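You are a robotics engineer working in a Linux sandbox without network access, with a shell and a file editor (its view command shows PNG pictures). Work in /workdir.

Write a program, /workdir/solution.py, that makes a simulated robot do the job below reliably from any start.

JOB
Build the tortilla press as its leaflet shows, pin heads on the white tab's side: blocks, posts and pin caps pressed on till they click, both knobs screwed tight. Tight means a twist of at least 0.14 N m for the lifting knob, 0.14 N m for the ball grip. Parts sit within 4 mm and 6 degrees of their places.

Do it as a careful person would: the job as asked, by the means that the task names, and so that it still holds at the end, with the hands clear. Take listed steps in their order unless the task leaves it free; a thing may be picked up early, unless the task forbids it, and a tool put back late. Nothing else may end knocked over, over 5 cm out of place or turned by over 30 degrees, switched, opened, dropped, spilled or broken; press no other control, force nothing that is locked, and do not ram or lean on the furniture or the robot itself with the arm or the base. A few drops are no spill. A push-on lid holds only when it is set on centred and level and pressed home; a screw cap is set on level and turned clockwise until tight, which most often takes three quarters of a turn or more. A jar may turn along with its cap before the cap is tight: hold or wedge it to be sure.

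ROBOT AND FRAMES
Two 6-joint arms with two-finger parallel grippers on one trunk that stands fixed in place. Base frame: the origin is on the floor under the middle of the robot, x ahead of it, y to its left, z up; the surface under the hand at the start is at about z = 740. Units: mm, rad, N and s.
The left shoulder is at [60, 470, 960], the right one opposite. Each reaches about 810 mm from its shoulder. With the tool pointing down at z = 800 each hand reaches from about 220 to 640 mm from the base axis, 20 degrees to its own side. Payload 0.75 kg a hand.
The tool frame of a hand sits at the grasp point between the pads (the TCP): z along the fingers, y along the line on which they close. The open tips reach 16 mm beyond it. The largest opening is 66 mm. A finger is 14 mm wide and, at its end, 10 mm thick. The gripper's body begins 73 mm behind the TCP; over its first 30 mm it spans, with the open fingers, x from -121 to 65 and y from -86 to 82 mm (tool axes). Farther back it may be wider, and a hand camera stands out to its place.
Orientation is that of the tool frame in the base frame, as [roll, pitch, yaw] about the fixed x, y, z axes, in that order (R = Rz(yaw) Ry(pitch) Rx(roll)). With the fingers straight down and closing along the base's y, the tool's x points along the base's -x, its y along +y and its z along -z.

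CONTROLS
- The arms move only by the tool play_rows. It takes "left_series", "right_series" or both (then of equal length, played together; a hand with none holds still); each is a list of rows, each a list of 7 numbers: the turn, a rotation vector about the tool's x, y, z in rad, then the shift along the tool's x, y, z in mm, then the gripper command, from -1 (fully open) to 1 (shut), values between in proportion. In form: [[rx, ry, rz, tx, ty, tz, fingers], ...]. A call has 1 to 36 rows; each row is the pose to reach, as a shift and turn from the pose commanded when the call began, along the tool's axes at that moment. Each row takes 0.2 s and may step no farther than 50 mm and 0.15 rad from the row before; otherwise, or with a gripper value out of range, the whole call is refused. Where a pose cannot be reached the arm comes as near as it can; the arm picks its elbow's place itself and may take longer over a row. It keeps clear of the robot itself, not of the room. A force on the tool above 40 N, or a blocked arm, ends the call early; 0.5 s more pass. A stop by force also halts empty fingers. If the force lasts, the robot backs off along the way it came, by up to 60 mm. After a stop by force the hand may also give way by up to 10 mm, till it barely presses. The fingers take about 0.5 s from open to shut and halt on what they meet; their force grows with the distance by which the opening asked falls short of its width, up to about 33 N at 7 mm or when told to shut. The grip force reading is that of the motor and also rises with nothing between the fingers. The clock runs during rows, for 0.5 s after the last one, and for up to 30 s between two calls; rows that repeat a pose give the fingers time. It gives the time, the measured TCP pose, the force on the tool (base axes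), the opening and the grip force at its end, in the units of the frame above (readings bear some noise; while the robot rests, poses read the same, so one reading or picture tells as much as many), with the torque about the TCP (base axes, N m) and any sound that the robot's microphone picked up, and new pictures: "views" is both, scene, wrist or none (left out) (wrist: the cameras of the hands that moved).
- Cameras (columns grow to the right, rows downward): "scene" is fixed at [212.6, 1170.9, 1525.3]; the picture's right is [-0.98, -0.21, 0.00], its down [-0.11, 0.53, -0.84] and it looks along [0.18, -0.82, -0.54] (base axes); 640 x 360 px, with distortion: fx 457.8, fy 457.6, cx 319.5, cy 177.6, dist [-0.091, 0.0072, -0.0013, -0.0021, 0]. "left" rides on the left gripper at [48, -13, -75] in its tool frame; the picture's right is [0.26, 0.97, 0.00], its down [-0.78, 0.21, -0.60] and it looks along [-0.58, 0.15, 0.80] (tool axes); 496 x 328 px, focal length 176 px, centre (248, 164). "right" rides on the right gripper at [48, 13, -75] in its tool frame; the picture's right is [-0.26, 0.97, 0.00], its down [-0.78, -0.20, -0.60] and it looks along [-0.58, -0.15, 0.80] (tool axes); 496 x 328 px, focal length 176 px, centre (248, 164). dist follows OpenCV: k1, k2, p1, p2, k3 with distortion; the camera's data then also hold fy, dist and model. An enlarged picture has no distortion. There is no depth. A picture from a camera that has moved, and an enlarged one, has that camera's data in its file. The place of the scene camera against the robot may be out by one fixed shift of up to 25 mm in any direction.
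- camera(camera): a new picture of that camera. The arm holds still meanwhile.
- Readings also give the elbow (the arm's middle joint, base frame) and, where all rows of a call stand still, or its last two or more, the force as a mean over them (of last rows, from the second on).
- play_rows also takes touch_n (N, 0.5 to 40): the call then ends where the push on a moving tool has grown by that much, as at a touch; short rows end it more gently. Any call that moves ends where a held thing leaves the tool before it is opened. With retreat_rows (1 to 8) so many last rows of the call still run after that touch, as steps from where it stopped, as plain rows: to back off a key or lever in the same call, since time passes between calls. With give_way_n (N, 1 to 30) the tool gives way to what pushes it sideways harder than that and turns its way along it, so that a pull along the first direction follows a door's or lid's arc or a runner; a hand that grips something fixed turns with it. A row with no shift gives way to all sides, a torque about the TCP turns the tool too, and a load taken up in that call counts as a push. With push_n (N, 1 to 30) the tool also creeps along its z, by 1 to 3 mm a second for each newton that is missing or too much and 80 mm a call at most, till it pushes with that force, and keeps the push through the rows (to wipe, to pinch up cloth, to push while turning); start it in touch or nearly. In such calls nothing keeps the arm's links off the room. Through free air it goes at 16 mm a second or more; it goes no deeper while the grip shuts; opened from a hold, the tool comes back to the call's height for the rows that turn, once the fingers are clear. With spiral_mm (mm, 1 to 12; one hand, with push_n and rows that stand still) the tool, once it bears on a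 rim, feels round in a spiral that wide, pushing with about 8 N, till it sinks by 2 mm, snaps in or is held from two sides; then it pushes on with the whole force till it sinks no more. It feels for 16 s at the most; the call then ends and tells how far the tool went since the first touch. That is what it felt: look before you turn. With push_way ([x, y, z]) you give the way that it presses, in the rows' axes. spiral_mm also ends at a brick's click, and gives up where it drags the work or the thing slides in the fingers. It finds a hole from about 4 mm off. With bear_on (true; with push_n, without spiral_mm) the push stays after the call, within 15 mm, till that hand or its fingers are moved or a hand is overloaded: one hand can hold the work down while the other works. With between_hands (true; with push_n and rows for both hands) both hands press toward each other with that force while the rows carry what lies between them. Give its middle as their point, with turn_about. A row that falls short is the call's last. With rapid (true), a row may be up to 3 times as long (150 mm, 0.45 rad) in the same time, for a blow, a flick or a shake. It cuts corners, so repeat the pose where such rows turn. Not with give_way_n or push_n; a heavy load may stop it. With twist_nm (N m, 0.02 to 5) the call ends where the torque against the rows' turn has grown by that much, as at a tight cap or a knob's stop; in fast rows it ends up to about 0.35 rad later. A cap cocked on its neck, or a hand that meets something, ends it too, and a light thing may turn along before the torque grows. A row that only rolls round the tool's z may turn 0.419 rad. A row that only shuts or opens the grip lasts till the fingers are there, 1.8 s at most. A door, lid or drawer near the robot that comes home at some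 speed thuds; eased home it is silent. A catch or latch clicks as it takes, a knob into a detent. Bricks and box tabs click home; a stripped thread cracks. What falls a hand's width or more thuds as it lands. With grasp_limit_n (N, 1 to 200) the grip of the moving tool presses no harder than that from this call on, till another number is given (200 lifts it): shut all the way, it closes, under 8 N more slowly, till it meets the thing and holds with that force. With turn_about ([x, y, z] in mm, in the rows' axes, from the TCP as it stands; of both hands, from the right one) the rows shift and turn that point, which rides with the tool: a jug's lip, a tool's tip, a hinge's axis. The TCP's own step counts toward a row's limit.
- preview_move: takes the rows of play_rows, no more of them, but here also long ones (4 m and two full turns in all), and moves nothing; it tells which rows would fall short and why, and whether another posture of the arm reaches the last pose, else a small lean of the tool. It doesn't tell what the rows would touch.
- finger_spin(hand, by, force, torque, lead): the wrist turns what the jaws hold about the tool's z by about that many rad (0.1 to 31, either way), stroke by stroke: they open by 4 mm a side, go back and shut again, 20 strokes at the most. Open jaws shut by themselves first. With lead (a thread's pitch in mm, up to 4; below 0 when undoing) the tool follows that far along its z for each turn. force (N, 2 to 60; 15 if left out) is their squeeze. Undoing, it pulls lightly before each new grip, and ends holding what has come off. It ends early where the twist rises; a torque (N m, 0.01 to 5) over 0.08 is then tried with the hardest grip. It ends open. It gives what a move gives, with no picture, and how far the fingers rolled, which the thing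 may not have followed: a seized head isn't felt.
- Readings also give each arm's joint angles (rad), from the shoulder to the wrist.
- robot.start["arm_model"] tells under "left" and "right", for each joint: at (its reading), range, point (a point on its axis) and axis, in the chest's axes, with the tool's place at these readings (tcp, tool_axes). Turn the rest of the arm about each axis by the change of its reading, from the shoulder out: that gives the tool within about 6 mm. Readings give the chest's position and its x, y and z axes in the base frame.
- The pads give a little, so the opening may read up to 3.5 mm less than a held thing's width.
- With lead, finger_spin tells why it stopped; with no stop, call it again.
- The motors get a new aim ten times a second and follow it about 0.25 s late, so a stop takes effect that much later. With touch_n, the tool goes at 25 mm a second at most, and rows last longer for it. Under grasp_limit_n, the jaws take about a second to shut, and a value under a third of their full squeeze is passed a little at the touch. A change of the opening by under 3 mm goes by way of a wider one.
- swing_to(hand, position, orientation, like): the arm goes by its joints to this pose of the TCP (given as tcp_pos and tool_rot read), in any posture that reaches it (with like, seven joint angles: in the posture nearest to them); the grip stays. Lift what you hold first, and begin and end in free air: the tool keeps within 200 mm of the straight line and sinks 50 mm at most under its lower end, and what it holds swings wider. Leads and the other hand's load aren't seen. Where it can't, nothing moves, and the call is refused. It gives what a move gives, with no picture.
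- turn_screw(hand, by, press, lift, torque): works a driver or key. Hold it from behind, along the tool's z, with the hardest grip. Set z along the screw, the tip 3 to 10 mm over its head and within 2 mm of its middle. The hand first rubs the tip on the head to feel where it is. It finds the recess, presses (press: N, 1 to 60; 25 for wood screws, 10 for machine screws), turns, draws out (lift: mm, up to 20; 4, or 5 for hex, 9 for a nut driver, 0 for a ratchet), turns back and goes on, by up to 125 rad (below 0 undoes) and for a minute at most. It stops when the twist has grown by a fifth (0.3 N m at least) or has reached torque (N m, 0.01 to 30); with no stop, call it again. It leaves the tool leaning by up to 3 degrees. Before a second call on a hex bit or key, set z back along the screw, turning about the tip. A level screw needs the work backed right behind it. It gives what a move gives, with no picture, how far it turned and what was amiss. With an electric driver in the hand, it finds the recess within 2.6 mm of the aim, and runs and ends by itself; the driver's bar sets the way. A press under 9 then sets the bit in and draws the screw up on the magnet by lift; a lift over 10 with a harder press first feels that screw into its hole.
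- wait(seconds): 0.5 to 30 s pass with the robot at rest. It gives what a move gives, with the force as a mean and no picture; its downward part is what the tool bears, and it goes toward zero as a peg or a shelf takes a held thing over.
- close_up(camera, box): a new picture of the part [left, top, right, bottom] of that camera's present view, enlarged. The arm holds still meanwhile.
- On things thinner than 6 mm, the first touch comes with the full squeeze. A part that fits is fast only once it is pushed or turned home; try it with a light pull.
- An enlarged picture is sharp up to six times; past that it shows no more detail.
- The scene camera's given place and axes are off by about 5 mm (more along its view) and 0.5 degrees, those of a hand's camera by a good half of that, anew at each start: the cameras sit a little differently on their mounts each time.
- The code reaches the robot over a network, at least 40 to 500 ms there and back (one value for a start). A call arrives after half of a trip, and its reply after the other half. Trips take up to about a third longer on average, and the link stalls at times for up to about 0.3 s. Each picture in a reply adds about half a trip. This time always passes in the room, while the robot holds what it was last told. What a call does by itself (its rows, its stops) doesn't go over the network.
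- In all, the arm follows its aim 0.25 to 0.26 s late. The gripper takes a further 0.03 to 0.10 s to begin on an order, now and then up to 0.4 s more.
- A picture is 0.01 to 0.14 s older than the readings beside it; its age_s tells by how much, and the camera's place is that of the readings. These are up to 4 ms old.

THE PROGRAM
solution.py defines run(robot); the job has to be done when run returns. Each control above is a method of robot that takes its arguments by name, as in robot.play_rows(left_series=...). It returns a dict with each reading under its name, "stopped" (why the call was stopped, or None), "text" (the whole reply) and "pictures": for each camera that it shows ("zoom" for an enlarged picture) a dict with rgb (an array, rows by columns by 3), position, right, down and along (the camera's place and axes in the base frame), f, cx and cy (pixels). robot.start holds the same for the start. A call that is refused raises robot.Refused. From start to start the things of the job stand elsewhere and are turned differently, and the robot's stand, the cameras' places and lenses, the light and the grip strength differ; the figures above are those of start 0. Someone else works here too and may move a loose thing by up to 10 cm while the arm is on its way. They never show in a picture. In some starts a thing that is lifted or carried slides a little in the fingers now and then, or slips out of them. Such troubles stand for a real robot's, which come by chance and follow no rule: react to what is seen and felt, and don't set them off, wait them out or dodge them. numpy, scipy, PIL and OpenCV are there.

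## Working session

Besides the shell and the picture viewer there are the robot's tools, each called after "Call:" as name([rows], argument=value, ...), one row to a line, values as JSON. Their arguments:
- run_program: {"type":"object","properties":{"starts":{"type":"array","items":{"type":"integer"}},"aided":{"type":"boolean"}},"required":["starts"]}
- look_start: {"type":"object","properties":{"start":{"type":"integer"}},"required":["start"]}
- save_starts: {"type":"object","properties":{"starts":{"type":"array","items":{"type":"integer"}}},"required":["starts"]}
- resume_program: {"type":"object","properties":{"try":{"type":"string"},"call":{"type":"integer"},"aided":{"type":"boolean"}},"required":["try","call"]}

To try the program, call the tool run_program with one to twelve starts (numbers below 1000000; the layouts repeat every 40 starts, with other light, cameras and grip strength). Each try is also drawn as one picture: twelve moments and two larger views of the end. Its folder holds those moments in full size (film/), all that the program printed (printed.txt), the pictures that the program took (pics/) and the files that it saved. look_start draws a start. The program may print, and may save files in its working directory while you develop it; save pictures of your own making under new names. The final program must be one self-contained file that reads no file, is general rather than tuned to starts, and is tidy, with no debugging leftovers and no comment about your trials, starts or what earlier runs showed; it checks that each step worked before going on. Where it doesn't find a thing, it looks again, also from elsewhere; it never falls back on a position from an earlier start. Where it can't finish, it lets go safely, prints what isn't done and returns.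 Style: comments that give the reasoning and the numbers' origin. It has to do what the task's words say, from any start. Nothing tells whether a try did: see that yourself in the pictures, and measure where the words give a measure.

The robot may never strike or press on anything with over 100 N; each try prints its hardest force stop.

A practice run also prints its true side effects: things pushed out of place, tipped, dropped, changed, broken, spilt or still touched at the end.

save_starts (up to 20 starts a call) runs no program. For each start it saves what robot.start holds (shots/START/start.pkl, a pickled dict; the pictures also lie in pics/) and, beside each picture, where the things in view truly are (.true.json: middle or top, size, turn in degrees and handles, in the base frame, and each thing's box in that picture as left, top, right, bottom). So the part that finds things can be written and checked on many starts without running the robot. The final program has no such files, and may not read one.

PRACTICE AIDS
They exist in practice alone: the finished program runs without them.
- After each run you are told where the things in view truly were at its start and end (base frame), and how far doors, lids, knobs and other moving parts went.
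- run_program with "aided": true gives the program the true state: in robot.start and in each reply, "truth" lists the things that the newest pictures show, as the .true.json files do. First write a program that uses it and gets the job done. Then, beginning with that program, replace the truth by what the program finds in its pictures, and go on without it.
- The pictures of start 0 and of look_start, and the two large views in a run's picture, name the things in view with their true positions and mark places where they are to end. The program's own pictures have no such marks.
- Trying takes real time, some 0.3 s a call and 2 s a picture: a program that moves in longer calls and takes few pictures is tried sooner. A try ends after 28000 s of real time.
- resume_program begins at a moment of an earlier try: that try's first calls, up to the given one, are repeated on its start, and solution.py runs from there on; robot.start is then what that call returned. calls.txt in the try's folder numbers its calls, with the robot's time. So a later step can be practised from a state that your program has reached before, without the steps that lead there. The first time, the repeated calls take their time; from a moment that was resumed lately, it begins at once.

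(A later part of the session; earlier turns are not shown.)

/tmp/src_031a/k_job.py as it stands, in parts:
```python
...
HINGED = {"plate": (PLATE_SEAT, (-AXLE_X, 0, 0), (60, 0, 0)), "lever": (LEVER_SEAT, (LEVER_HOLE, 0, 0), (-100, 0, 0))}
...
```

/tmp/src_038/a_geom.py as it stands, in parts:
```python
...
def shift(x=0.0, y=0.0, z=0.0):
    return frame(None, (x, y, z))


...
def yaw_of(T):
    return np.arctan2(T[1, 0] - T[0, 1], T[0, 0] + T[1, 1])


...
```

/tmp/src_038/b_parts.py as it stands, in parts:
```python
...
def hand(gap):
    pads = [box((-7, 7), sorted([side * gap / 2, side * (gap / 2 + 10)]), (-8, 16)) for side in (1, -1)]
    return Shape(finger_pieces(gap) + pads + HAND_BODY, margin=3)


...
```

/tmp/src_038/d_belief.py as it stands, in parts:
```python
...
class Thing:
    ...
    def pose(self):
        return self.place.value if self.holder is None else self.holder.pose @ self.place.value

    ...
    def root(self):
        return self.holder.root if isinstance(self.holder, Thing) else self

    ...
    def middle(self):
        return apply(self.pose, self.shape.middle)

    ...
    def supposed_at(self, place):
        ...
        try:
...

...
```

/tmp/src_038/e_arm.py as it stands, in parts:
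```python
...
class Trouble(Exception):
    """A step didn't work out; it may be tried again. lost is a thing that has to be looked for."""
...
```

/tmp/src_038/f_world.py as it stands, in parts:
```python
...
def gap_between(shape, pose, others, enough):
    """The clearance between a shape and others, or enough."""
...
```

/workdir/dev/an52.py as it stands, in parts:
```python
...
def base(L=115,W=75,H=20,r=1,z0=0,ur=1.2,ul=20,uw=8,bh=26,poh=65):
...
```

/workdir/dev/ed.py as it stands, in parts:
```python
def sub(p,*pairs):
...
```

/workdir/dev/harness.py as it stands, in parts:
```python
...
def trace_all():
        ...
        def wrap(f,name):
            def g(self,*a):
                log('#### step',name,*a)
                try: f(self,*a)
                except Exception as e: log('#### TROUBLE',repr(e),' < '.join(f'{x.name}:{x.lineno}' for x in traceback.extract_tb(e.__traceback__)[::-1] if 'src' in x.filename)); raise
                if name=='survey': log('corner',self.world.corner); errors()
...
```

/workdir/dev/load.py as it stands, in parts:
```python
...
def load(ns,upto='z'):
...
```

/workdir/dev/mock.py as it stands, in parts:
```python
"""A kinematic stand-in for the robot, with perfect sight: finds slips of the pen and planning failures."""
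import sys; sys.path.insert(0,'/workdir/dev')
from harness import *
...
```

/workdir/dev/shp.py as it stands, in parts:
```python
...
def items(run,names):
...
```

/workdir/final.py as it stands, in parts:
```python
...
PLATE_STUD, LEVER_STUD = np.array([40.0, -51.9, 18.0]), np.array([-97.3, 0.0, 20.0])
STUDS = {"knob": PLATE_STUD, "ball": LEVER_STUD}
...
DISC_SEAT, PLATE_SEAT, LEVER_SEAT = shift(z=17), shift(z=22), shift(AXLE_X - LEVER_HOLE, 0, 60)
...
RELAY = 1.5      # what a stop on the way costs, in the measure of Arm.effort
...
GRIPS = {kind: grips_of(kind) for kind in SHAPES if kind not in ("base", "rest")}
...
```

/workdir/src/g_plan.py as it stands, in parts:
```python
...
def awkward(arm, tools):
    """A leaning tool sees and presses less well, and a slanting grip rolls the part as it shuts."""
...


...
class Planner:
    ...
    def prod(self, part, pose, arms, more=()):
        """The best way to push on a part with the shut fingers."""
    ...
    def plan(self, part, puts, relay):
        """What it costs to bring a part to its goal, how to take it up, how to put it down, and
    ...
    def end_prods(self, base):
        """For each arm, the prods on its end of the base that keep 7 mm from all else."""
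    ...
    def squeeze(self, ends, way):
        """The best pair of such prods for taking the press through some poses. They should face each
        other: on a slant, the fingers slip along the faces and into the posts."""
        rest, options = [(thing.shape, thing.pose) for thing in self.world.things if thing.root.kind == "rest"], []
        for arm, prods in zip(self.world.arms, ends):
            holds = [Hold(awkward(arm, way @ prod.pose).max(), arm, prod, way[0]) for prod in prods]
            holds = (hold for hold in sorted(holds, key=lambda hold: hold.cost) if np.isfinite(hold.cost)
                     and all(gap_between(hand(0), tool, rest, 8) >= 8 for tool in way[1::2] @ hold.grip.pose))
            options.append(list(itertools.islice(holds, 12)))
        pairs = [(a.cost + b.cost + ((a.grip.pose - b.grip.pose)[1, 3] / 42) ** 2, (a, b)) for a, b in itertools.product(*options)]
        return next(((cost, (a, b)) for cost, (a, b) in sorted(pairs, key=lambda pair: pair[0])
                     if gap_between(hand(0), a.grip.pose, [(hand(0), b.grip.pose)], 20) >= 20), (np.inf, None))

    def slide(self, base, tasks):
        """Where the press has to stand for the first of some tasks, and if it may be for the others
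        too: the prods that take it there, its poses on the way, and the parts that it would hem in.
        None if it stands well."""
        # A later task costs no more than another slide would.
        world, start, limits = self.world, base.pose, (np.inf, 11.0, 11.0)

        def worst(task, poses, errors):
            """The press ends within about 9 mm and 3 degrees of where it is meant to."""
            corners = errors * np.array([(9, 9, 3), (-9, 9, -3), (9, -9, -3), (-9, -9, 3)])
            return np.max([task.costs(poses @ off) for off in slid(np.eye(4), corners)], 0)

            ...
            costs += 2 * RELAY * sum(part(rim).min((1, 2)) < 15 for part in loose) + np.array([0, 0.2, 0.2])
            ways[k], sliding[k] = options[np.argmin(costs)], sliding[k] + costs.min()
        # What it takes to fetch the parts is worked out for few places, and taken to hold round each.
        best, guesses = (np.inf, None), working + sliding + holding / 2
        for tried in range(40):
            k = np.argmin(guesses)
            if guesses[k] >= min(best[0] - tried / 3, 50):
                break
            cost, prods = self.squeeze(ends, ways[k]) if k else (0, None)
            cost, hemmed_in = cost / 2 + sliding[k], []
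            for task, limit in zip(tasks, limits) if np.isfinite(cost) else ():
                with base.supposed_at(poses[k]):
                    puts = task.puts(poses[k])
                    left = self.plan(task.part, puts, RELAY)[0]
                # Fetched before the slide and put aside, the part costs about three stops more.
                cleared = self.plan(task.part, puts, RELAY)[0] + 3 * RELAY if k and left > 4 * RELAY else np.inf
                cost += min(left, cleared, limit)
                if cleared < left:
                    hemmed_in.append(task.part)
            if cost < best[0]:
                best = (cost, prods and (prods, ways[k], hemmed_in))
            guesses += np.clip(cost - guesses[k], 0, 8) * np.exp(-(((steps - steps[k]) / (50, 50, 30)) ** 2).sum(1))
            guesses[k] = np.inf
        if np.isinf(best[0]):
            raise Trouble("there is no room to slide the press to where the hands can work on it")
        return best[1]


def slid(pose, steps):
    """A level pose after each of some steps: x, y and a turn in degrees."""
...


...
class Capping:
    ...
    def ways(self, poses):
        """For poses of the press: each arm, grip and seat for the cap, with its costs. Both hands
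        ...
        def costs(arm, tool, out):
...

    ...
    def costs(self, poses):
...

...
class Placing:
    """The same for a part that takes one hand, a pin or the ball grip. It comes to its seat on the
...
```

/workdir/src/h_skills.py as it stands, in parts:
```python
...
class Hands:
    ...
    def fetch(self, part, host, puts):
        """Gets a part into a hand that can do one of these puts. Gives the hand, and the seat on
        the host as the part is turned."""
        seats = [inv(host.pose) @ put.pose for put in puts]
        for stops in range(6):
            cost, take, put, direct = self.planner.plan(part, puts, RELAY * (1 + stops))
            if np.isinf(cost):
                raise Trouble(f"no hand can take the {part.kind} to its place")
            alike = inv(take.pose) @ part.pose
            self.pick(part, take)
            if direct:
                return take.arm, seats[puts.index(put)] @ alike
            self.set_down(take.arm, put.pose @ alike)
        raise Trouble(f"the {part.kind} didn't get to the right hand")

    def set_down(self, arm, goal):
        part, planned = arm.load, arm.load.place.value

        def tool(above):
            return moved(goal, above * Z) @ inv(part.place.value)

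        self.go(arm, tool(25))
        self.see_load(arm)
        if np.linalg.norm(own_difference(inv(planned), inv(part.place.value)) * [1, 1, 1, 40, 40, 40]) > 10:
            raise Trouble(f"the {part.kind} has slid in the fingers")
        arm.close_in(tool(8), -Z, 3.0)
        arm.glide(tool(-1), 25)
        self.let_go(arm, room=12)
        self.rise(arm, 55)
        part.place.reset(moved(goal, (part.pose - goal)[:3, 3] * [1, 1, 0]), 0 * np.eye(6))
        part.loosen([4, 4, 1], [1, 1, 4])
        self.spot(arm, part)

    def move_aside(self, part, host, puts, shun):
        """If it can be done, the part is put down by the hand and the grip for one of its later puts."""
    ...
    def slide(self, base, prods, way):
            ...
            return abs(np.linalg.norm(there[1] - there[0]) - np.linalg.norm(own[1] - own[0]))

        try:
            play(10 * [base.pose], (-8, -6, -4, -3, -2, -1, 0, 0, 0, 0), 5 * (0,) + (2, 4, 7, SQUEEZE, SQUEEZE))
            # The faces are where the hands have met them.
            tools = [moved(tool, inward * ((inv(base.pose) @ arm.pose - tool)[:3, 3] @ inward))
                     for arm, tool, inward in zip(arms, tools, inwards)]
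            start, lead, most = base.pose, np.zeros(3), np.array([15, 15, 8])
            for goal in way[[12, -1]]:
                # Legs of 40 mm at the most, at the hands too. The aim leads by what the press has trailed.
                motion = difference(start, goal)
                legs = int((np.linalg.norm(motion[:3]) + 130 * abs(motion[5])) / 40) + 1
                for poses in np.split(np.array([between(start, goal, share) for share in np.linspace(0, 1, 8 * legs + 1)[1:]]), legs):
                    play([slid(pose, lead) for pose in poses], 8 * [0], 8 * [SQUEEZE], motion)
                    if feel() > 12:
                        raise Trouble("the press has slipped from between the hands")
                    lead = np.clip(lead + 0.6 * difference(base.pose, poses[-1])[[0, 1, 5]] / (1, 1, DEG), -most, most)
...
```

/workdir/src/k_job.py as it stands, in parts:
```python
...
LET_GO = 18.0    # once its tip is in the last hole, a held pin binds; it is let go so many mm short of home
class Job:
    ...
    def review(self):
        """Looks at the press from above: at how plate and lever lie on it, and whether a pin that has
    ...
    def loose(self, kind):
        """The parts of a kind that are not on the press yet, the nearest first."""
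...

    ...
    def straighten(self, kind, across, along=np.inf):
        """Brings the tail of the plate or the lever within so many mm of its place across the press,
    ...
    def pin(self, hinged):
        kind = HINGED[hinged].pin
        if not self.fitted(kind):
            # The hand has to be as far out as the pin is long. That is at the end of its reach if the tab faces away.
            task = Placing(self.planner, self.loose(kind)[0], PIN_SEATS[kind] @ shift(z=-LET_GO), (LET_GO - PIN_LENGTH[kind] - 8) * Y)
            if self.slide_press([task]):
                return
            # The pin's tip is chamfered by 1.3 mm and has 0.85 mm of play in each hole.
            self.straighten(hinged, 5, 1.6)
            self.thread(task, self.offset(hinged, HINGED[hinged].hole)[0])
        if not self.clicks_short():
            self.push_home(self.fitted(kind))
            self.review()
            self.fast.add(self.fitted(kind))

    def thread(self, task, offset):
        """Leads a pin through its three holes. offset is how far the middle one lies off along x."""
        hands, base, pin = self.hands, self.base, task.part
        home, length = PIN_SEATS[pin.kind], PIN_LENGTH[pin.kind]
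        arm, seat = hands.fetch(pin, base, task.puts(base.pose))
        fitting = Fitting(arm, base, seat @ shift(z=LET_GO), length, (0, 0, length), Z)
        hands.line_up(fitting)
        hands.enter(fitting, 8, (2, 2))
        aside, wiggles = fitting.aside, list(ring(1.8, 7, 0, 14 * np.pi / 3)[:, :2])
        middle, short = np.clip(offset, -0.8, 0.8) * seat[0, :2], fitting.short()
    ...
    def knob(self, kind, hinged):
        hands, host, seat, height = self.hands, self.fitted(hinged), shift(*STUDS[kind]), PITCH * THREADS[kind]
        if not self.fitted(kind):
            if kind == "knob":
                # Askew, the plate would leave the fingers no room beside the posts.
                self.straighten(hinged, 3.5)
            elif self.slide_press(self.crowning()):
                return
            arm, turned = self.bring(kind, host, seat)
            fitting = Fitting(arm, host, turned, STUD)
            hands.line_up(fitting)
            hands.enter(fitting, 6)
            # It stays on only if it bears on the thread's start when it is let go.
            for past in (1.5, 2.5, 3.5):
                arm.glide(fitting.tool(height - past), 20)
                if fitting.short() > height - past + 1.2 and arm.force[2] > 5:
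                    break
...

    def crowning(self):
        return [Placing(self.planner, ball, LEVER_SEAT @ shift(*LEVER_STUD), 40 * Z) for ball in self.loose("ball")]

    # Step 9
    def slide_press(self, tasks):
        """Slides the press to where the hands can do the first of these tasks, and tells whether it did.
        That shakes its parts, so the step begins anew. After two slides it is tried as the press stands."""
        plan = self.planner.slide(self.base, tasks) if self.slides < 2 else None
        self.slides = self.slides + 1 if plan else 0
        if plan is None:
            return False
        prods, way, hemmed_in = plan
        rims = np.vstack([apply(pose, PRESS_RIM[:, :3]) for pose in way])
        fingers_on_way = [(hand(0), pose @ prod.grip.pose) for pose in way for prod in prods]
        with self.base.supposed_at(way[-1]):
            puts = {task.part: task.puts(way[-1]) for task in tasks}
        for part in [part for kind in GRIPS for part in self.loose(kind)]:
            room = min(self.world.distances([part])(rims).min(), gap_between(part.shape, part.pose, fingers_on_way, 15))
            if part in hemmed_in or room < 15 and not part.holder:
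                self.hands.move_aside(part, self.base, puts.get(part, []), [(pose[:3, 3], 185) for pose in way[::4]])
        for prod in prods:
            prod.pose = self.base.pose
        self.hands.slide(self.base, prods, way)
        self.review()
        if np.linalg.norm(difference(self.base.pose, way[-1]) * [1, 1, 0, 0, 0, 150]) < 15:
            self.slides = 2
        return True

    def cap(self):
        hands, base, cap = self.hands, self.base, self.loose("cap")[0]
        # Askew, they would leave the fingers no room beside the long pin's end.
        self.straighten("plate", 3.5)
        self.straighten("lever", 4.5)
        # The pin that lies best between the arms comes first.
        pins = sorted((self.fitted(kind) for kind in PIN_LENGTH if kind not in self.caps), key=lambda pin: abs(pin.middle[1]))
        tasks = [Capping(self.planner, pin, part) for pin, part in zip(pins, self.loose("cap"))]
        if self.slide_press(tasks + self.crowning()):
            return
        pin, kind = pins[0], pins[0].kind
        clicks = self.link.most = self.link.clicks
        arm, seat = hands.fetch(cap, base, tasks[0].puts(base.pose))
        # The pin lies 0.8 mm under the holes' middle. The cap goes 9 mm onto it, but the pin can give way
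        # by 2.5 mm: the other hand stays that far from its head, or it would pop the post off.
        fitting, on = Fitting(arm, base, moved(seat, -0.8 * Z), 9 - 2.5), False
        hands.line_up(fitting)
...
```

```bash
cd /workdir; cat > /tmp/e2.py <<'EOF'
import sys; sys.path.insert(0,'/workdir/dev')
from ed import *
sub('src/k_job.py','''            if self.slide_press([task]):
''','''            if self.slide_press([task] + self.crowning("knob", "plate")):
''')
sub('src/k_job.py','''            if kind == "knob":
                # Askew, the plate would leave the fingers no room beside the posts.
                self.straighten(hinged, 3.5)
            elif self.slide_press(self.crowning()):
                return
''','''            if self.slide_press(self.crowning(kind, hinged)):
                return
            if kind == "knob":
                # Askew, the plate would leave the fingers no room beside the posts.
                self.straighten(hinged, 3.5)
''')
sub('src/k_job.py','''    def crowning(self):
        return [Placing(self.planner, ball, LEVER_SEAT @ shift(*LEVER_STUD), 40 * Z) for ball in self.loose("ball")]
''','''    def crowning(self, kind, hinged):
        """The task of setting a knob on its stud, if that is still to do."""
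        return [Placing(self.planner, part, HINGED[hinged].seat @ shift(*STUDS[kind]), 40 * Z) for part in self.loose(kind)]
''')
sub('src/k_job.py','''tasks + self.crowning())''','''tasks + self.crowning("ball", "lever"))''')
sub('src/h_skills.py','''            if np.isinf(cost):
                raise Trouble(f"no hand can take the {part.kind} to its place")
            alike''','''            if np.isinf(cost):
                self.unblock(part, host, puts)
                continue
            alike''')
sub('src/h_skills.py','''    def set_down(self, arm, goal):
''','''    def unblock(self, part, host, puts):
        """Moves a loose neighbour without which a hand would get at a part."""
        things = self.world.things
        for other in sorted(things, key=lambda other: np.linalg.norm(other.middle - part.middle))[:6]:
            if other is not part and other.kind in GRIPS and other.root.kind != "base":
                self.world.things = [thing for thing in things if thing is not other]
                cost, self.world.things = self.planner.plan(part, puts, RELAY)[0], things
                if np.isfinite(cost):
                    return self.move_aside(other, host, [], [(part.middle, 200)])
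        raise Trouble(f"no hand can take the {part.kind} to its place")

    def set_down(self, arm, goal):
''')
EOF
python3 /tmp/e2.py; cat dev/build.py; (python3 dev/mock.py 15r15 4r22 > /tmp/m4.txt 2>&1 &) ; python3 dev/mock.py 25r25 4r4 2>&1 | tail; cat /tmp/m4.txt
```

```text
"""python3 dev/build.py final|dev : writes solution.py"""
import sys; sys.path.insert(0,'/workdir/dev')
import load
DRIVER='''import sys; sys.path.insert(0,'/workdir/dev')
from harness import *
import prog
def run(robot):
    trace_all()
    try: prog.run(Proxy(robot))
    except BaseException: log(traceback.format_exc()); raise
    finally: finish()
'''
final=open('/workdir/dev/header.txt').read()+load.source()
open('/workdir/final.py','w').write(final)
open('/workdir/solution.py','w').write(final if sys.argv[1]=='final' else DRIVER)
press cap 2 on: there is no room to slide the press to where the hands can work on it
press cap 2 on: there is no room to slide the press to where the hands can work on it
press cap 2 on: there is no room to slide the press to where the hands can work on it
press cap 2 on: there is no room to slide the press to where the hands can work on it
press cap 2 on: there is no room to slide the press to where the hands can work on it
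press cap 2 on: there is no room to slide the press to where the hands can work on it
press cap 2 on: there is no room to slide the press to where the hands can work on it
press cap 2 on: there is no room to slide the press to where the hands can work on it
Not done: press cap 2 on; screw the ball grip tight; make sure of the blocks and posts; set plate and lever straight
4r4 304 667 cpu 80
corner [ 300. -150.] base [452. 197.]
The tortilla press is built.
15r15 536 1137 cpu 99
corner [ 300. -250.] base [478. 129.]
The tortilla press is built.
4r22 568 1272 cpu 78
```

```bash
cd /workdir; grep 'SLIDE\|layout' /tmp/mock/4r4.txt /tmp/mock/4r22.txt /tmp/mock/25r25.txt | sed -E 's/array//g; s/np.float64//g' | cut -c1-520; cat > /tmp/dbg.py <<'EOF'
import sys; sys.path.insert(0,'/workdir/dev')
import runpy
import harness, prog
from prog import *
old=Planner.slide
def slide(self,base,tasks):
    try: return old(self,base,tasks)
    except Trouble:
        start=base.pose; w=self.world
        steps = np.array(list(itertools.product(range(-120, 61, 10), range(-280, 121, 20), range(-60, 61, 10))))
        c=tasks[0].costs(slid(start,steps)); print('start',start[:2,3],yaw_of(start)/DEG,'feasible',np.isfinite(c).sum())
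        ends=self.end_prods(base); print('ends',[len(e) for e in ends])
        for arm,prods in zip(w.arms,ends): print(arm.side,'at start',min(awkward(arm,start@p.pose) for p in prods))
        ok=steps[np.isfinite(c)]; poses=slid(start,ok)
        hold=[np.min([awkward(arm, poses @ prod.pose) for prod in prods],0) for arm,prods in zip(w.arms,ends)]
        tot=c[np.isfinite(c)]+hold[0]+hold[1]
        for k in np.argsort(tot)[:12]: print(ok[k],poses[k][:2,3].round(),round(c[np.isfinite(c)][k],1),round(hold[0][k],1),round(hold[1][k],1))
        print('rest',w.all('rest')[0].middle,w.corner)
        raise SystemExit
Planner.slide=slide
sys.argv=['mock','4r4']; runpy.run_path('/workdir/dev/mock.py',run_name='__main__')
EOF
python3 /tmp/dbg.py 2>&1 | tail -20
```

```text
/tmp/mock/4r4.txt:   2    0.0 layout [('base', ([428., 279.])), ('disc', ([561., 551.])), ('plate', ([363., 525.])), ('lever', ([573., 317.])), ('block', ([312., 183.])), ('block', ([620., 156.])), ('post', ([648., 208.])), ('post', ([354., 120.])), ('knob', ([347.,  19.])), ('ball', ([625.,  87.])), ('rest', ([492.,  48.])), ('long pin', ([501.,  98.])), ('short pin', ([487.,  66.])), ('cap', ([490.,  31.])), ('cap', ([487.,  -3.]))]
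/tmp/mock/4r4.txt: 242  520.8  SLIDE to [388. 239.] 113.0 via [408. 259.] [('left', ([130., -47.,  23.]), ([-0.41,  0.23, -0.88]), (0.2)), ('right', ([-132.,   61.,   23.]), ([ 0.58, -0.33, -0.74]), (1.0))]
/tmp/mock/4r22.txt:   2    0.0 layout [('base', ([478., 129.])), ('disc', ([611., 401.])), ('plate', ([413., 375.])), ('lever', ([623., 167.])), ('block', ([ 408., -187.])), ('block', ([350.,  11.])), ('post', ([370., -68.])), ('post', ([ 650., -103.])), ('knob', ([ 686., -178.])), ('ball', ([ 347., -121.])), ('rest', ([ 542., -102.])), ('long pin', ([551., -52.])), ('short pin', ([537., -84.])), ('cap', ([ 540., -119.])), ('cap', ([ 537., -153.]))]
/tmp/mock/4r22.txt: 116  259.4  SLIDE to [428. 249.] 73.0 via [453. 189.] [('left', ([128.,  59.,  23.]), ([-0.21, -0.12, -0.97]), (0.2)), ('right', ([-128.,   58.,   23.]), ([ 0.47, -0.  , -0.88]), (0.6))]
/tmp/mock/4r22.txt: 289  639.6  SLIDE to [458. 269.] 43.0 via [443. 259.] [('left', ([131., -42.,  23.]), ([-0.58, -0.33, -0.74]), (0.5)), ('right', ([-129.,  -58.,   23.]), ([ 0.67, -0.  , -0.74]), (0.9))]
/tmp/mock/4r22.txt: 346  776.8  SLIDE to [458.  69.] 3.0 via [458. 169.] [('left', ([125.,  50.,  23.]), ([ 0.  , -0.47, -0.88]), (0.4)), ('right', ([-129.,  -58.,   23.]), ([ 0.67, -0.  , -0.74]), (0.8))]
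/tmp/mock/25r25.txt:   2    0.0 layout [('base', ([440.,  53.])), ('disc', ([566., 331.])), ('plate', ([374., 307.])), ('lever', ([550.,  68.])), ('block', ([ 280., -183.])), ('block', ([ 427., -216.])), ('post', ([ 642., -262.])), ('post', ([312., 123.])), ('knob', ([ 630., -199.])), ('ball', ([312., -14.])), ('rest', ([ 529., -161.])), ('long pin', ([ 537., -111.])), ('short pin', ([ 524., -143.])), ('cap', ([ 528., -178.])), ('cap', ([ 525., -212.]))]
/tmp/mock/25r25.txt: 113  247.0  SLIDE to [430. 173.] 66.0 via [435. 113.] [('left', ([128., -59.,  23.]), ([-0.21,  0.12, -0.97]), (0.1)), ('right', ([-128.,  -58.,   23.]), ([ 0.47, -0.  , -0.88]), (0.2))]
/tmp/mock/25r25.txt: 298  646.2  SLIDE to [410. 293.] 46.0 via [420. 233.] [('left', ([128., -60.,  23.]), ([-0.12,  0.21, -0.97]), (0.1)), ('right', ([-132.,  -61.,   23.]), ([ 0.58,  0.33, -0.74]), (0.7))]
/tmp/mock/25r25.txt: 368  802.8  SLIDE to [420. 173.] 56.0 via [415. 233.] [('left', ([128., -59.,  23.]), ([-0.21,  0.12, -0.97]), (0.1)), ('right', ([-132.,  -61.,   23.]), ([ 0.58,  0.33, -0.74]), (0.8))]
/tmp/mock/25r25.txt: 431  963.6  SLIDE to [400. 113.] 6.0 via [410. 143.] [('left', ([128.,  47.,  23.]), ([-0.12, -0.21, -0.97]), (0.1)), ('right', ([-128.,  -59.,   23.]), ([ 0.21,  0.12, -0.97]), (0.1))]
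corner [ 250. -100.] base [428. 279.]
start [388. 239.] 112.99942446917768 feasible 2016
ends [62, 38]
left at start 0.059408547448007054
right at start 0.23410481428214602
[ -40 -280    0] [348. -41.] 0.3 0.1 0.0
[ -90 -280    0] [298. -41.] 0.3 0.1 0.0
[ -90 -280  -10] [298. -41.] 0.3 0.1 0.0
[ -40 -280   10] [348. -41.] 0.3 0.1 0.0
[ -90 -260  -20] [298. -21.] 0.3 0.1 0.0
[ -90 -240  -10] [298.  -1.] 0.3 0.1 0.0
[ -90 -260    0] [298. -21.] 0.3 0.1 0.0
[ -90 -260  -10] [298. -21.] 0.3 0.1 0.0
[ -90 -220    0] [298.  19.] 0.3 0.1 0.0
[ -90 -240    0] [298.  -1.] 0.3 0.1 0.0
[ -10 -260    0] [378. -21.] 0.3 0.1 0.0
[ -20 -280    0] [368. -41.] 0.3 0.1 0.0
rest [492.    48.   748.75] [ 250. -100.]
```

```bash
cd /workdir; cat > /tmp/dbg.py <<'EOF'
import sys; sys.path.insert(0,'/workdir/dev')
import runpy
import harness, prog
from prog import *
old=Planner.slide
def slide(self,base,tasks):
    try: return old(self,base,tasks)
    except Trouble:
        tb=sys.exc_info()[2]
        while tb.tb_next: tb=tb.tb_next
        L=tb.tb_frame.f_locals
        g=L['working']+L['sliding']+L['holding']/2
        print('tried',L['tried'],L['staying'])
        for k in np.argsort(g)[:14]:
            cost,prods=self.squeeze(L['ends'],L['ways'][k])
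            with base.supposed_at(L['poses'][k]):
                puts=tasks[0].puts(L['poses'][k]); left=self.plan(tasks[0].part,puts,RELAY)[0]
            print(L['steps'][k],L['poses'][k][:2,3].round(),'work',L['working'][k].round(1),'slide',L['sliding'][k].round(1),'hold',L['holding'][k].round(1),'squeeze',round(cost,1),len(puts),left)
        raise SystemExit
Planner.slide=slide
sys.argv=['mock','4r4']; runpy.run_path('/workdir/dev/mock.py',run_name='__main__')
EOF
python3 /tmp/dbg.py 2>&1 | tail -16; python3 - <<'EOF'
import json,glob,numpy as np
for n in range(30):
    d={}
    for c in ('scene','left','right'):
        for t in json.load(open(f'/workdir/shots/{n}/pics/000_{c}.true.json'))['things']: d[t['name']]=t
    b=d.get('press base'); r=[v for k,v in d.items() if 'rest' in k]
    print(n,np.round(b['centre'][:2]),round(b.get('turn',b.get('turn_deg',0))) if b else None, np.round(r[0]['centre'][:2]) if r else None,end=' | ')
EOF
```

```text
corner [ 250. -100.] base [428. 279.]
tried 4 [np.float64(inf), np.float64(0.0)]
[ -50 -200  -20] [338.  39.] work 1.9 slide 19.0 hold 0.1 squeeze inf 6 4.445066685954105
[ -50 -180  -20] [338.  59.] work 7.6 slide 15.1 hold 0.1 squeeze inf 5 5.544752238060639
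[ -50 -180  -30] [338.  59.] work 2.2 slide 24.0 hold 0.1 squeeze inf 4 4.5933347200720185
[ -50 -200  -30] [338.  39.] work 1.4 slide 25.5 hold 0.1 squeeze inf 7 4.226001044282803
[ -60 -200  -20] [328.  39.] work 1.5 slide 25.7 hold 0.1 squeeze inf 7 4.293170118499932
[ -40 -200  -20] [348.  39.] work 2.4 slide 24.9 hold 0.1 squeeze inf 6 4.70416509171455
[ -60 -220  -20] [328.  19.] work 1.3 slide 26.3 hold 0.1 squeeze inf 9 4.202034774212411
[ -40 -180  -30] [348.  59.] work 2.8 slide 25.1 hold 0.1 squeeze inf 4 4.9073266150623525
[ -60 -180  -20] [328.  59.] work 3.0 slide 25.5 hold 0.1 squeeze inf 6 4.998905586993899
[ -40 -200  -30] [348.  39.] work 1.6 slide 28.5 hold 0.1 squeeze inf 7 4.282870322022654
[ -50 -220  -20] [338.  19.] work 1.3 slide 30.5 hold 0.1 squeeze inf 9 4.209889106644863
[ -50 -220  -30] [338.  19.] work 1.2 slide 36.3 hold 0.1 squeeze inf 7 6.195120941185887
[ -60 -200  -30] [328.  39.] work 1.3 slide 42.0 hold 0.1 squeeze inf 6 4.226155599831271
[ -60 -180  -30] [328.  59.] work 1.8 slide 41.8 hold 0.1 squeeze inf 3 4.399590395969883
0 [390. 134.] 0 [529. -99.] | 1 [401. 105.] 0 [ 525. -110.] | 2 [405.  98.] 0 [ 525. -110.] | 3 [406. 100.] 0 [ 537. -112.] | 4 [428. 129.] 0 [ 492. -102.] | 5 [395. 115.] 0 [ 561. -129.] | 6 [378. 107.] 0 [ 494. -111.] | 7 [418. 113.] 0 [ 525. -110.] | 8 [357. 122.] 0 [551. -99.] | 9 [427. 119.] 0 [ 502. -100.] | 10 [451. 108.] 0 [ 584. -131.] | 11 [354.  96.] 0 [582. -95.] | 12 [352.  48.] 0 [ 440. -165.] | 13 [379. 157.] 0 [525. -60.] | 14 [353. 224.] 0 [495.   7.] | 15 [352. 147.] 0 [475. -60.] | 16 [395. 215.] 0 [545. -18.] | 17 [372. 122.] 0 [ 527. -104.] | 18 [421. 276.] 0 [575.  40.] | 19 [435. 104.] 0 [ 525. -110.] | 20 [373. 111.] 0 [ 539. -114.] | 21 [386. 165.] 0 [475. -60.] | 22 [383. 124.] 0 [544.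 -96.] | 23 [353. 121.] 0 [504. -87.] | 24 [395.  51.] 0 [ 525. -160.] | 25 [440. 203.] 0 [529. -11.] | 26 [354. 165.] 0 [528. -72.] | 27 [422. 169.] 0 [534. -50.] | 28 [378. 273.] 0 None | 29 [425. 221.] 0 [558. -15.] | 
```

```bash
cd /workdir; cat > /tmp/dbg.py <<'EOF'
import sys; sys.path.insert(0,'/workdir/dev')
import runpy
import harness, prog
from prog import *
old=Planner.slide
def slide(self,base,tasks):
    try: return old(self,base,tasks)
    except Trouble:
        tb=sys.exc_info()[2]
        while tb.tb_next: tb=tb.tb_next
        L=tb.tb_frame.f_locals
        g=L['working']+L['sliding']+L['holding']/2
        k=np.argmin(g); way=L['ways'][k]; print(way[::6,:2,3].round())
        rest=[(thing.shape, thing.pose) for thing in self.world.things if thing.root.kind == "rest"]
        for arm,prods in zip(self.world.arms,L['ends']):
            rows=[(awkward(arm,way[::4]@p.pose),p) for p in prods]
            for c,p in sorted(rows,key=lambda r:np.minimum(r[0],9).sum())[:6]:
                print(arm.side,p.pose[:3,3].round(),p.pose[:3,2].round(2),c.round(1),[round(gap_between(hand(0), t, rest, 8)) for t in way[::4]@p.pose])
        raise SystemExit
Planner.slide=slide
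sys.argv=['mock','4r4']; runpy.run_path('/workdir/dev/mock.py',run_name='__main__')
EOF
python3 /tmp/dbg.py 2>&1 | tail -18
```

```text
corner [ 250. -100.] base [428. 279.]
[[388. 239.]
 [363. 239.]
 [338. 239.]
 [338. 156.]
 [338.  56.]]
left [128. -60.  23.] [-0.12  0.21 -0.97] [0.1 0.1 0.1 0.1 0.1 0.1 0.1] [8, 8, 8, 8, 8, 8, 8]
left [128. -59.  23.] [-0.21  0.12 -0.97] [0.1 0.1 0.1 0.1 0.1 0.1 0.1] [8, 8, 8, 8, 8, 8, 8]
left [128. -60.  23.] [-0.12  0.21 -0.97] [0.1 0.1 0.1 0.1 0.1 0.1 0.1] [8, 8, 8, 8, 8, 8, 8]
left [128. -59.  23.] [-0.21  0.12 -0.97] [0.1 0.1 0.1 0.1 0.1 0.1 0.1] [8, 8, 8, 8, 8, 8, 8]
left [124. -63.  23.] [ 0.    0.47 -0.88] [0.2 0.2 0.2 0.2 0.2 0.2 0.2] [8, 8, 8, 8, 8, 8, 8]
left [129. -62.  23.] [-0.23  0.41 -0.88] [0.2 0.2 0.2 0.2 0.2 0.2 0.2] [8, 8, 8, 8, 8, 8, 8]
right [-129.   58.   23.] [ 0.47 -0.   -0.88] [inf 0.4 0.2 0.2 0.3 0.4 0.5] [8, 8, 8, 8, 8, 8, 8]
right [-128.   58.   23.] [ 0.47 -0.   -0.88] [inf 0.4 0.2 0.2 0.3 0.4 0.5] [8, 8, 8, 8, 8, 8, 8]
right [-128.   59.   23.] [ 0.21 -0.12 -0.97] [inf 1.8 0.4 0.2 0.1 0.1 0.2] [8, 8, 8, 8, 8, 8, 8]
right [-130.   47.   23.] [ 0.41 -0.23 -0.88] [0.5 0.2 0.2 0.3 0.5 1.1 inf] [8, 8, 8, 8, 8, 8, 8]
right [-128.   60.   23.] [ 0.12 -0.21 -0.97] [inf 1.8 0.6 0.5 0.1 0.1 0.1] [8, 8, 8, 8, 8, 8, 8]
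right [-129.   58.   23.] [ 0.67 -0.   -0.74] [inf 0.5 0.5 0.7 0.9 1.2 1.3] [8, 8, 8, 8, 8, 8, 8]
```

```bash
cd /workdir; grep -n 'SLIDE' -B4 -A3 dev/harness.py | cut -c1-260; cat > /tmp/e3.py <<'EOF'
import sys; sys.path.insert(0,'/workdir/dev')
from ed import *
sub('src/k_job.py','''            # The hand has to be as far out as the pin is long. That is at the end of its reach if the tab faces away.
            task = Placing(self.planner, self.loose(kind)[0], PIN_SEATS[kind] @ shift(z=-LET_GO), (LET_GO - PIN_LENGTH[kind] - 8) * Y)
            if self.slide_press([task] + self.crowning("knob", "plate")):
                return
''','''            tasks = self.threading("long pin") + self.crowning("knob", "plate") + self.threading("short pin")
            if self.slide_press(tasks):
                return
''','''self.thread(task, self.offset''','''self.thread(tasks[0], self.offset''',
'''    def thread(self, task, offset):
''','''    def threading(self, kind):
        """The task of leading a pin in, if that is still to do. The hand has to be as far out as the
        pin is long. That is at the end of its reach if the tab faces away."""
        seat, before = PIN_SEATS[kind] @ shift(z=-LET_GO), (LET_GO - PIN_LENGTH[kind] - 8) * Y
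        return [Placing(self.planner, pin, seat, before) for pin in self.loose(kind)]

    def thread(self, task, offset):
''','''self.slide_press(self.crowning(kind, hinged))''','''self.slide_press(self.crowning(kind, hinged) + self.threading("short pin"))''',
'''        prods, way, hemmed_in = plan
''','''        legs, hemmed_in = plan
        way = np.concatenate([way for _, way in legs])
''','''[(hand(0), pose @ prod.grip.pose) for pose in way for prod in prods]''','''[(hand(0), pose @ prod.grip.pose) for prods, leg in legs for pose in leg for prod in prods]''',
'''        for prod in prods:
            prod.pose = self.base.pose
        self.hands.slide(self.base, prods, way)
        self.review()
''','''        for prods, leg in legs:
            for prod in prods:
                prod.pose = self.base.pose
            self.hands.slide(self.base, prods, leg)
            self.review()
''')
sub('src/h_skills.py','''way[[12, -1]]''','''way[12::13]''')
sub('src/g_plan.py','''        too: the prods that take it there, its poses on the way, and the parts that it would hem in.
        None if it stands well."""''','''        too: the legs that take it there, each as a pair of prods and its poses on the way, and the parts
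        that it would hem in. None if it stands well."""''',
'''            cost, prods = self.squeeze(ends, ways[k]) if k else (0, None)
            cost, hemmed_in = cost / 2 + sliding[k], []
''','''            cost, legs = self.legs(ends, ways[k]) if k else (0, None)
            cost, hemmed_in = cost / 2 + sliding[k], []
''','''prods and (prods, ways[k], hemmed_in)''','''legs and (legs, hemmed_in)''',
'''    def slide(self, base, tasks):
''','''    def legs(self, ends, way):
        """If no pair of prods lasts all the way, the hands take hold anew in the middle."""
        for parts in ([way], np.split(way, 2)):
            costs, prods = zip(*(self.squeeze(ends, part) for part in parts))
            if np.isfinite(sum(costs)):
                break
        return sum(costs) + 6 * (len(parts) - 1), list(zip(prods, parts))

    def slide(self, base, tasks):
''')
EOF
python3 /tmp/e3.py
```

```text
162-        r=rv(self); log('reviewed',*[k+' '+lies(self.fitted(k)) for k in P.HINGED if self.fitted(k)],'base',self.base.pose[:2,3].round(1),round(P.yaw_of(self.base.pose)/P.DEG,1)); return r
163-    P.Job.review=review
164-    hs=P.Hands.slide
165-    def slide(self,base,prods,way):
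166:        log('SLIDE to',way[-1][:2,3].round(1),round(P.yaw_of(way[-1])/P.DEG,1),'via',way[12][:2,3].round(1),[(p.arm.side,p.grip.pose[:3,3].round(),p.grip.pose[:3,2].round(2),round(p.cost,1)) for p in prods]); hs(self,base,prods,way)
167-    P.Hands.slide=slide
168-    sf=P.Arm.set_fingers
169-    def set_fingers(self,o,*a,**k): sf(self,o,*a,**k); log('fingers',self.side,round(o,1),'gap',self.gap)
```

```bash
cd /workdir; python3 - <<'EOF'
import sys; sys.path.insert(0,'/workdir/dev')
from ed import *
sub('src/g_plan.py','for tool in way[1::2] @ hold.grip.pose','for tool in way[::-2] @ hold.grip.pose')
EOF
(python3 dev/mock.py 4 8 25 10 18 4r22 > /tmp/m4.txt 2>&1 &) ; python3 dev/mock.py 4r4 25r25 0 14 28 29 2>&1 | grep -v corner | uniq | tail -20; sleep 20; grep -v corner /tmp/m4.txt | uniq; for n in 4 8 25 10 18 4r22 4r4 25r25 0 14 28 29; do echo $n $(grep 'SLIDE\|#### step\|move_aside' /tmp/mock/$n.txt | grep -B1 'SLIDE\|move_aside' | sed -E "s/^ *[0-9]+ +[0-9.]+ +//; s/#### step//; s/ via.*//; s/move_aside +([a-z ]+).*/aside \1/; s/^--//" | tr '\n' ' '); done
```

```text
The tortilla press is built.
4r4 500 1111 cpu 58
The tortilla press is built.
25r25 521 1135 cpu 87
The tortilla press is built.
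0 502 1086 cpu 47
The tortilla press is built.
14 512 1100 cpu 59
find the parts: ['rest']
find the parts: 
Not done: find the parts; press block 1 on; press block 2 on; press post 1 on; press post 2 on; lay the disc in; lay the plate on; push the long pin in; screw the lifting knob tight; lay the lever between the posts; push the short pin in; press cap 1 on; press cap 2 on; screw the ball grip tight; make sure of the blocks and posts; set plate and lever straight
28 2 4 cpu 0
The tortilla press is built.
29 500 1081 cpu 76
The tortilla press is built.
4 523 1155 cpu 93
The tortilla press is built.
8 509 1099 cpu 47
The tortilla press is built.
25 508 1102 cpu 61
The tortilla press is built.
10 527 1145 cpu 55
The tortilla press is built.
18 475 1003 cpu 66
4 pin plate SLIDE to [348. 169.] 93.0 cap SLIDE to [408. 69.] 33.0
8 cap SLIDE to [377. 62.] 100.0
25 cap aside ball SLIDE to [400. 163.] 136.0
10 cap aside ball SLIDE to [441. 168.] -32.0
18 cap aside ball SLIDE to [401. 36.] -90.0
4r22
4r4 cap SLIDE to [428. 269.] 63.0 SLIDE to [428. 259.] 33.0 cap SLIDE to [328. 19.] 93.0
25r25 pin plate aside lever SLIDE to [400. 173.] 126.0 cap SLIDE to [410. 33.] 106.0
0 cap SLIDE to [400. 114.] -44.0
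14 cap SLIDE to [343. 64.] -85.0
28
29 cap aside ball SLIDE to [405. 121.] -52.0
```

```bash
cd /workdir; grep -v corner /tmp/m4.txt | tail -2; ps aux | grep -c "[m]ock.py"; python3 dev/build.py dev
```

```text
The tortilla press is built.
18 475 1003 cpu 66
1
```

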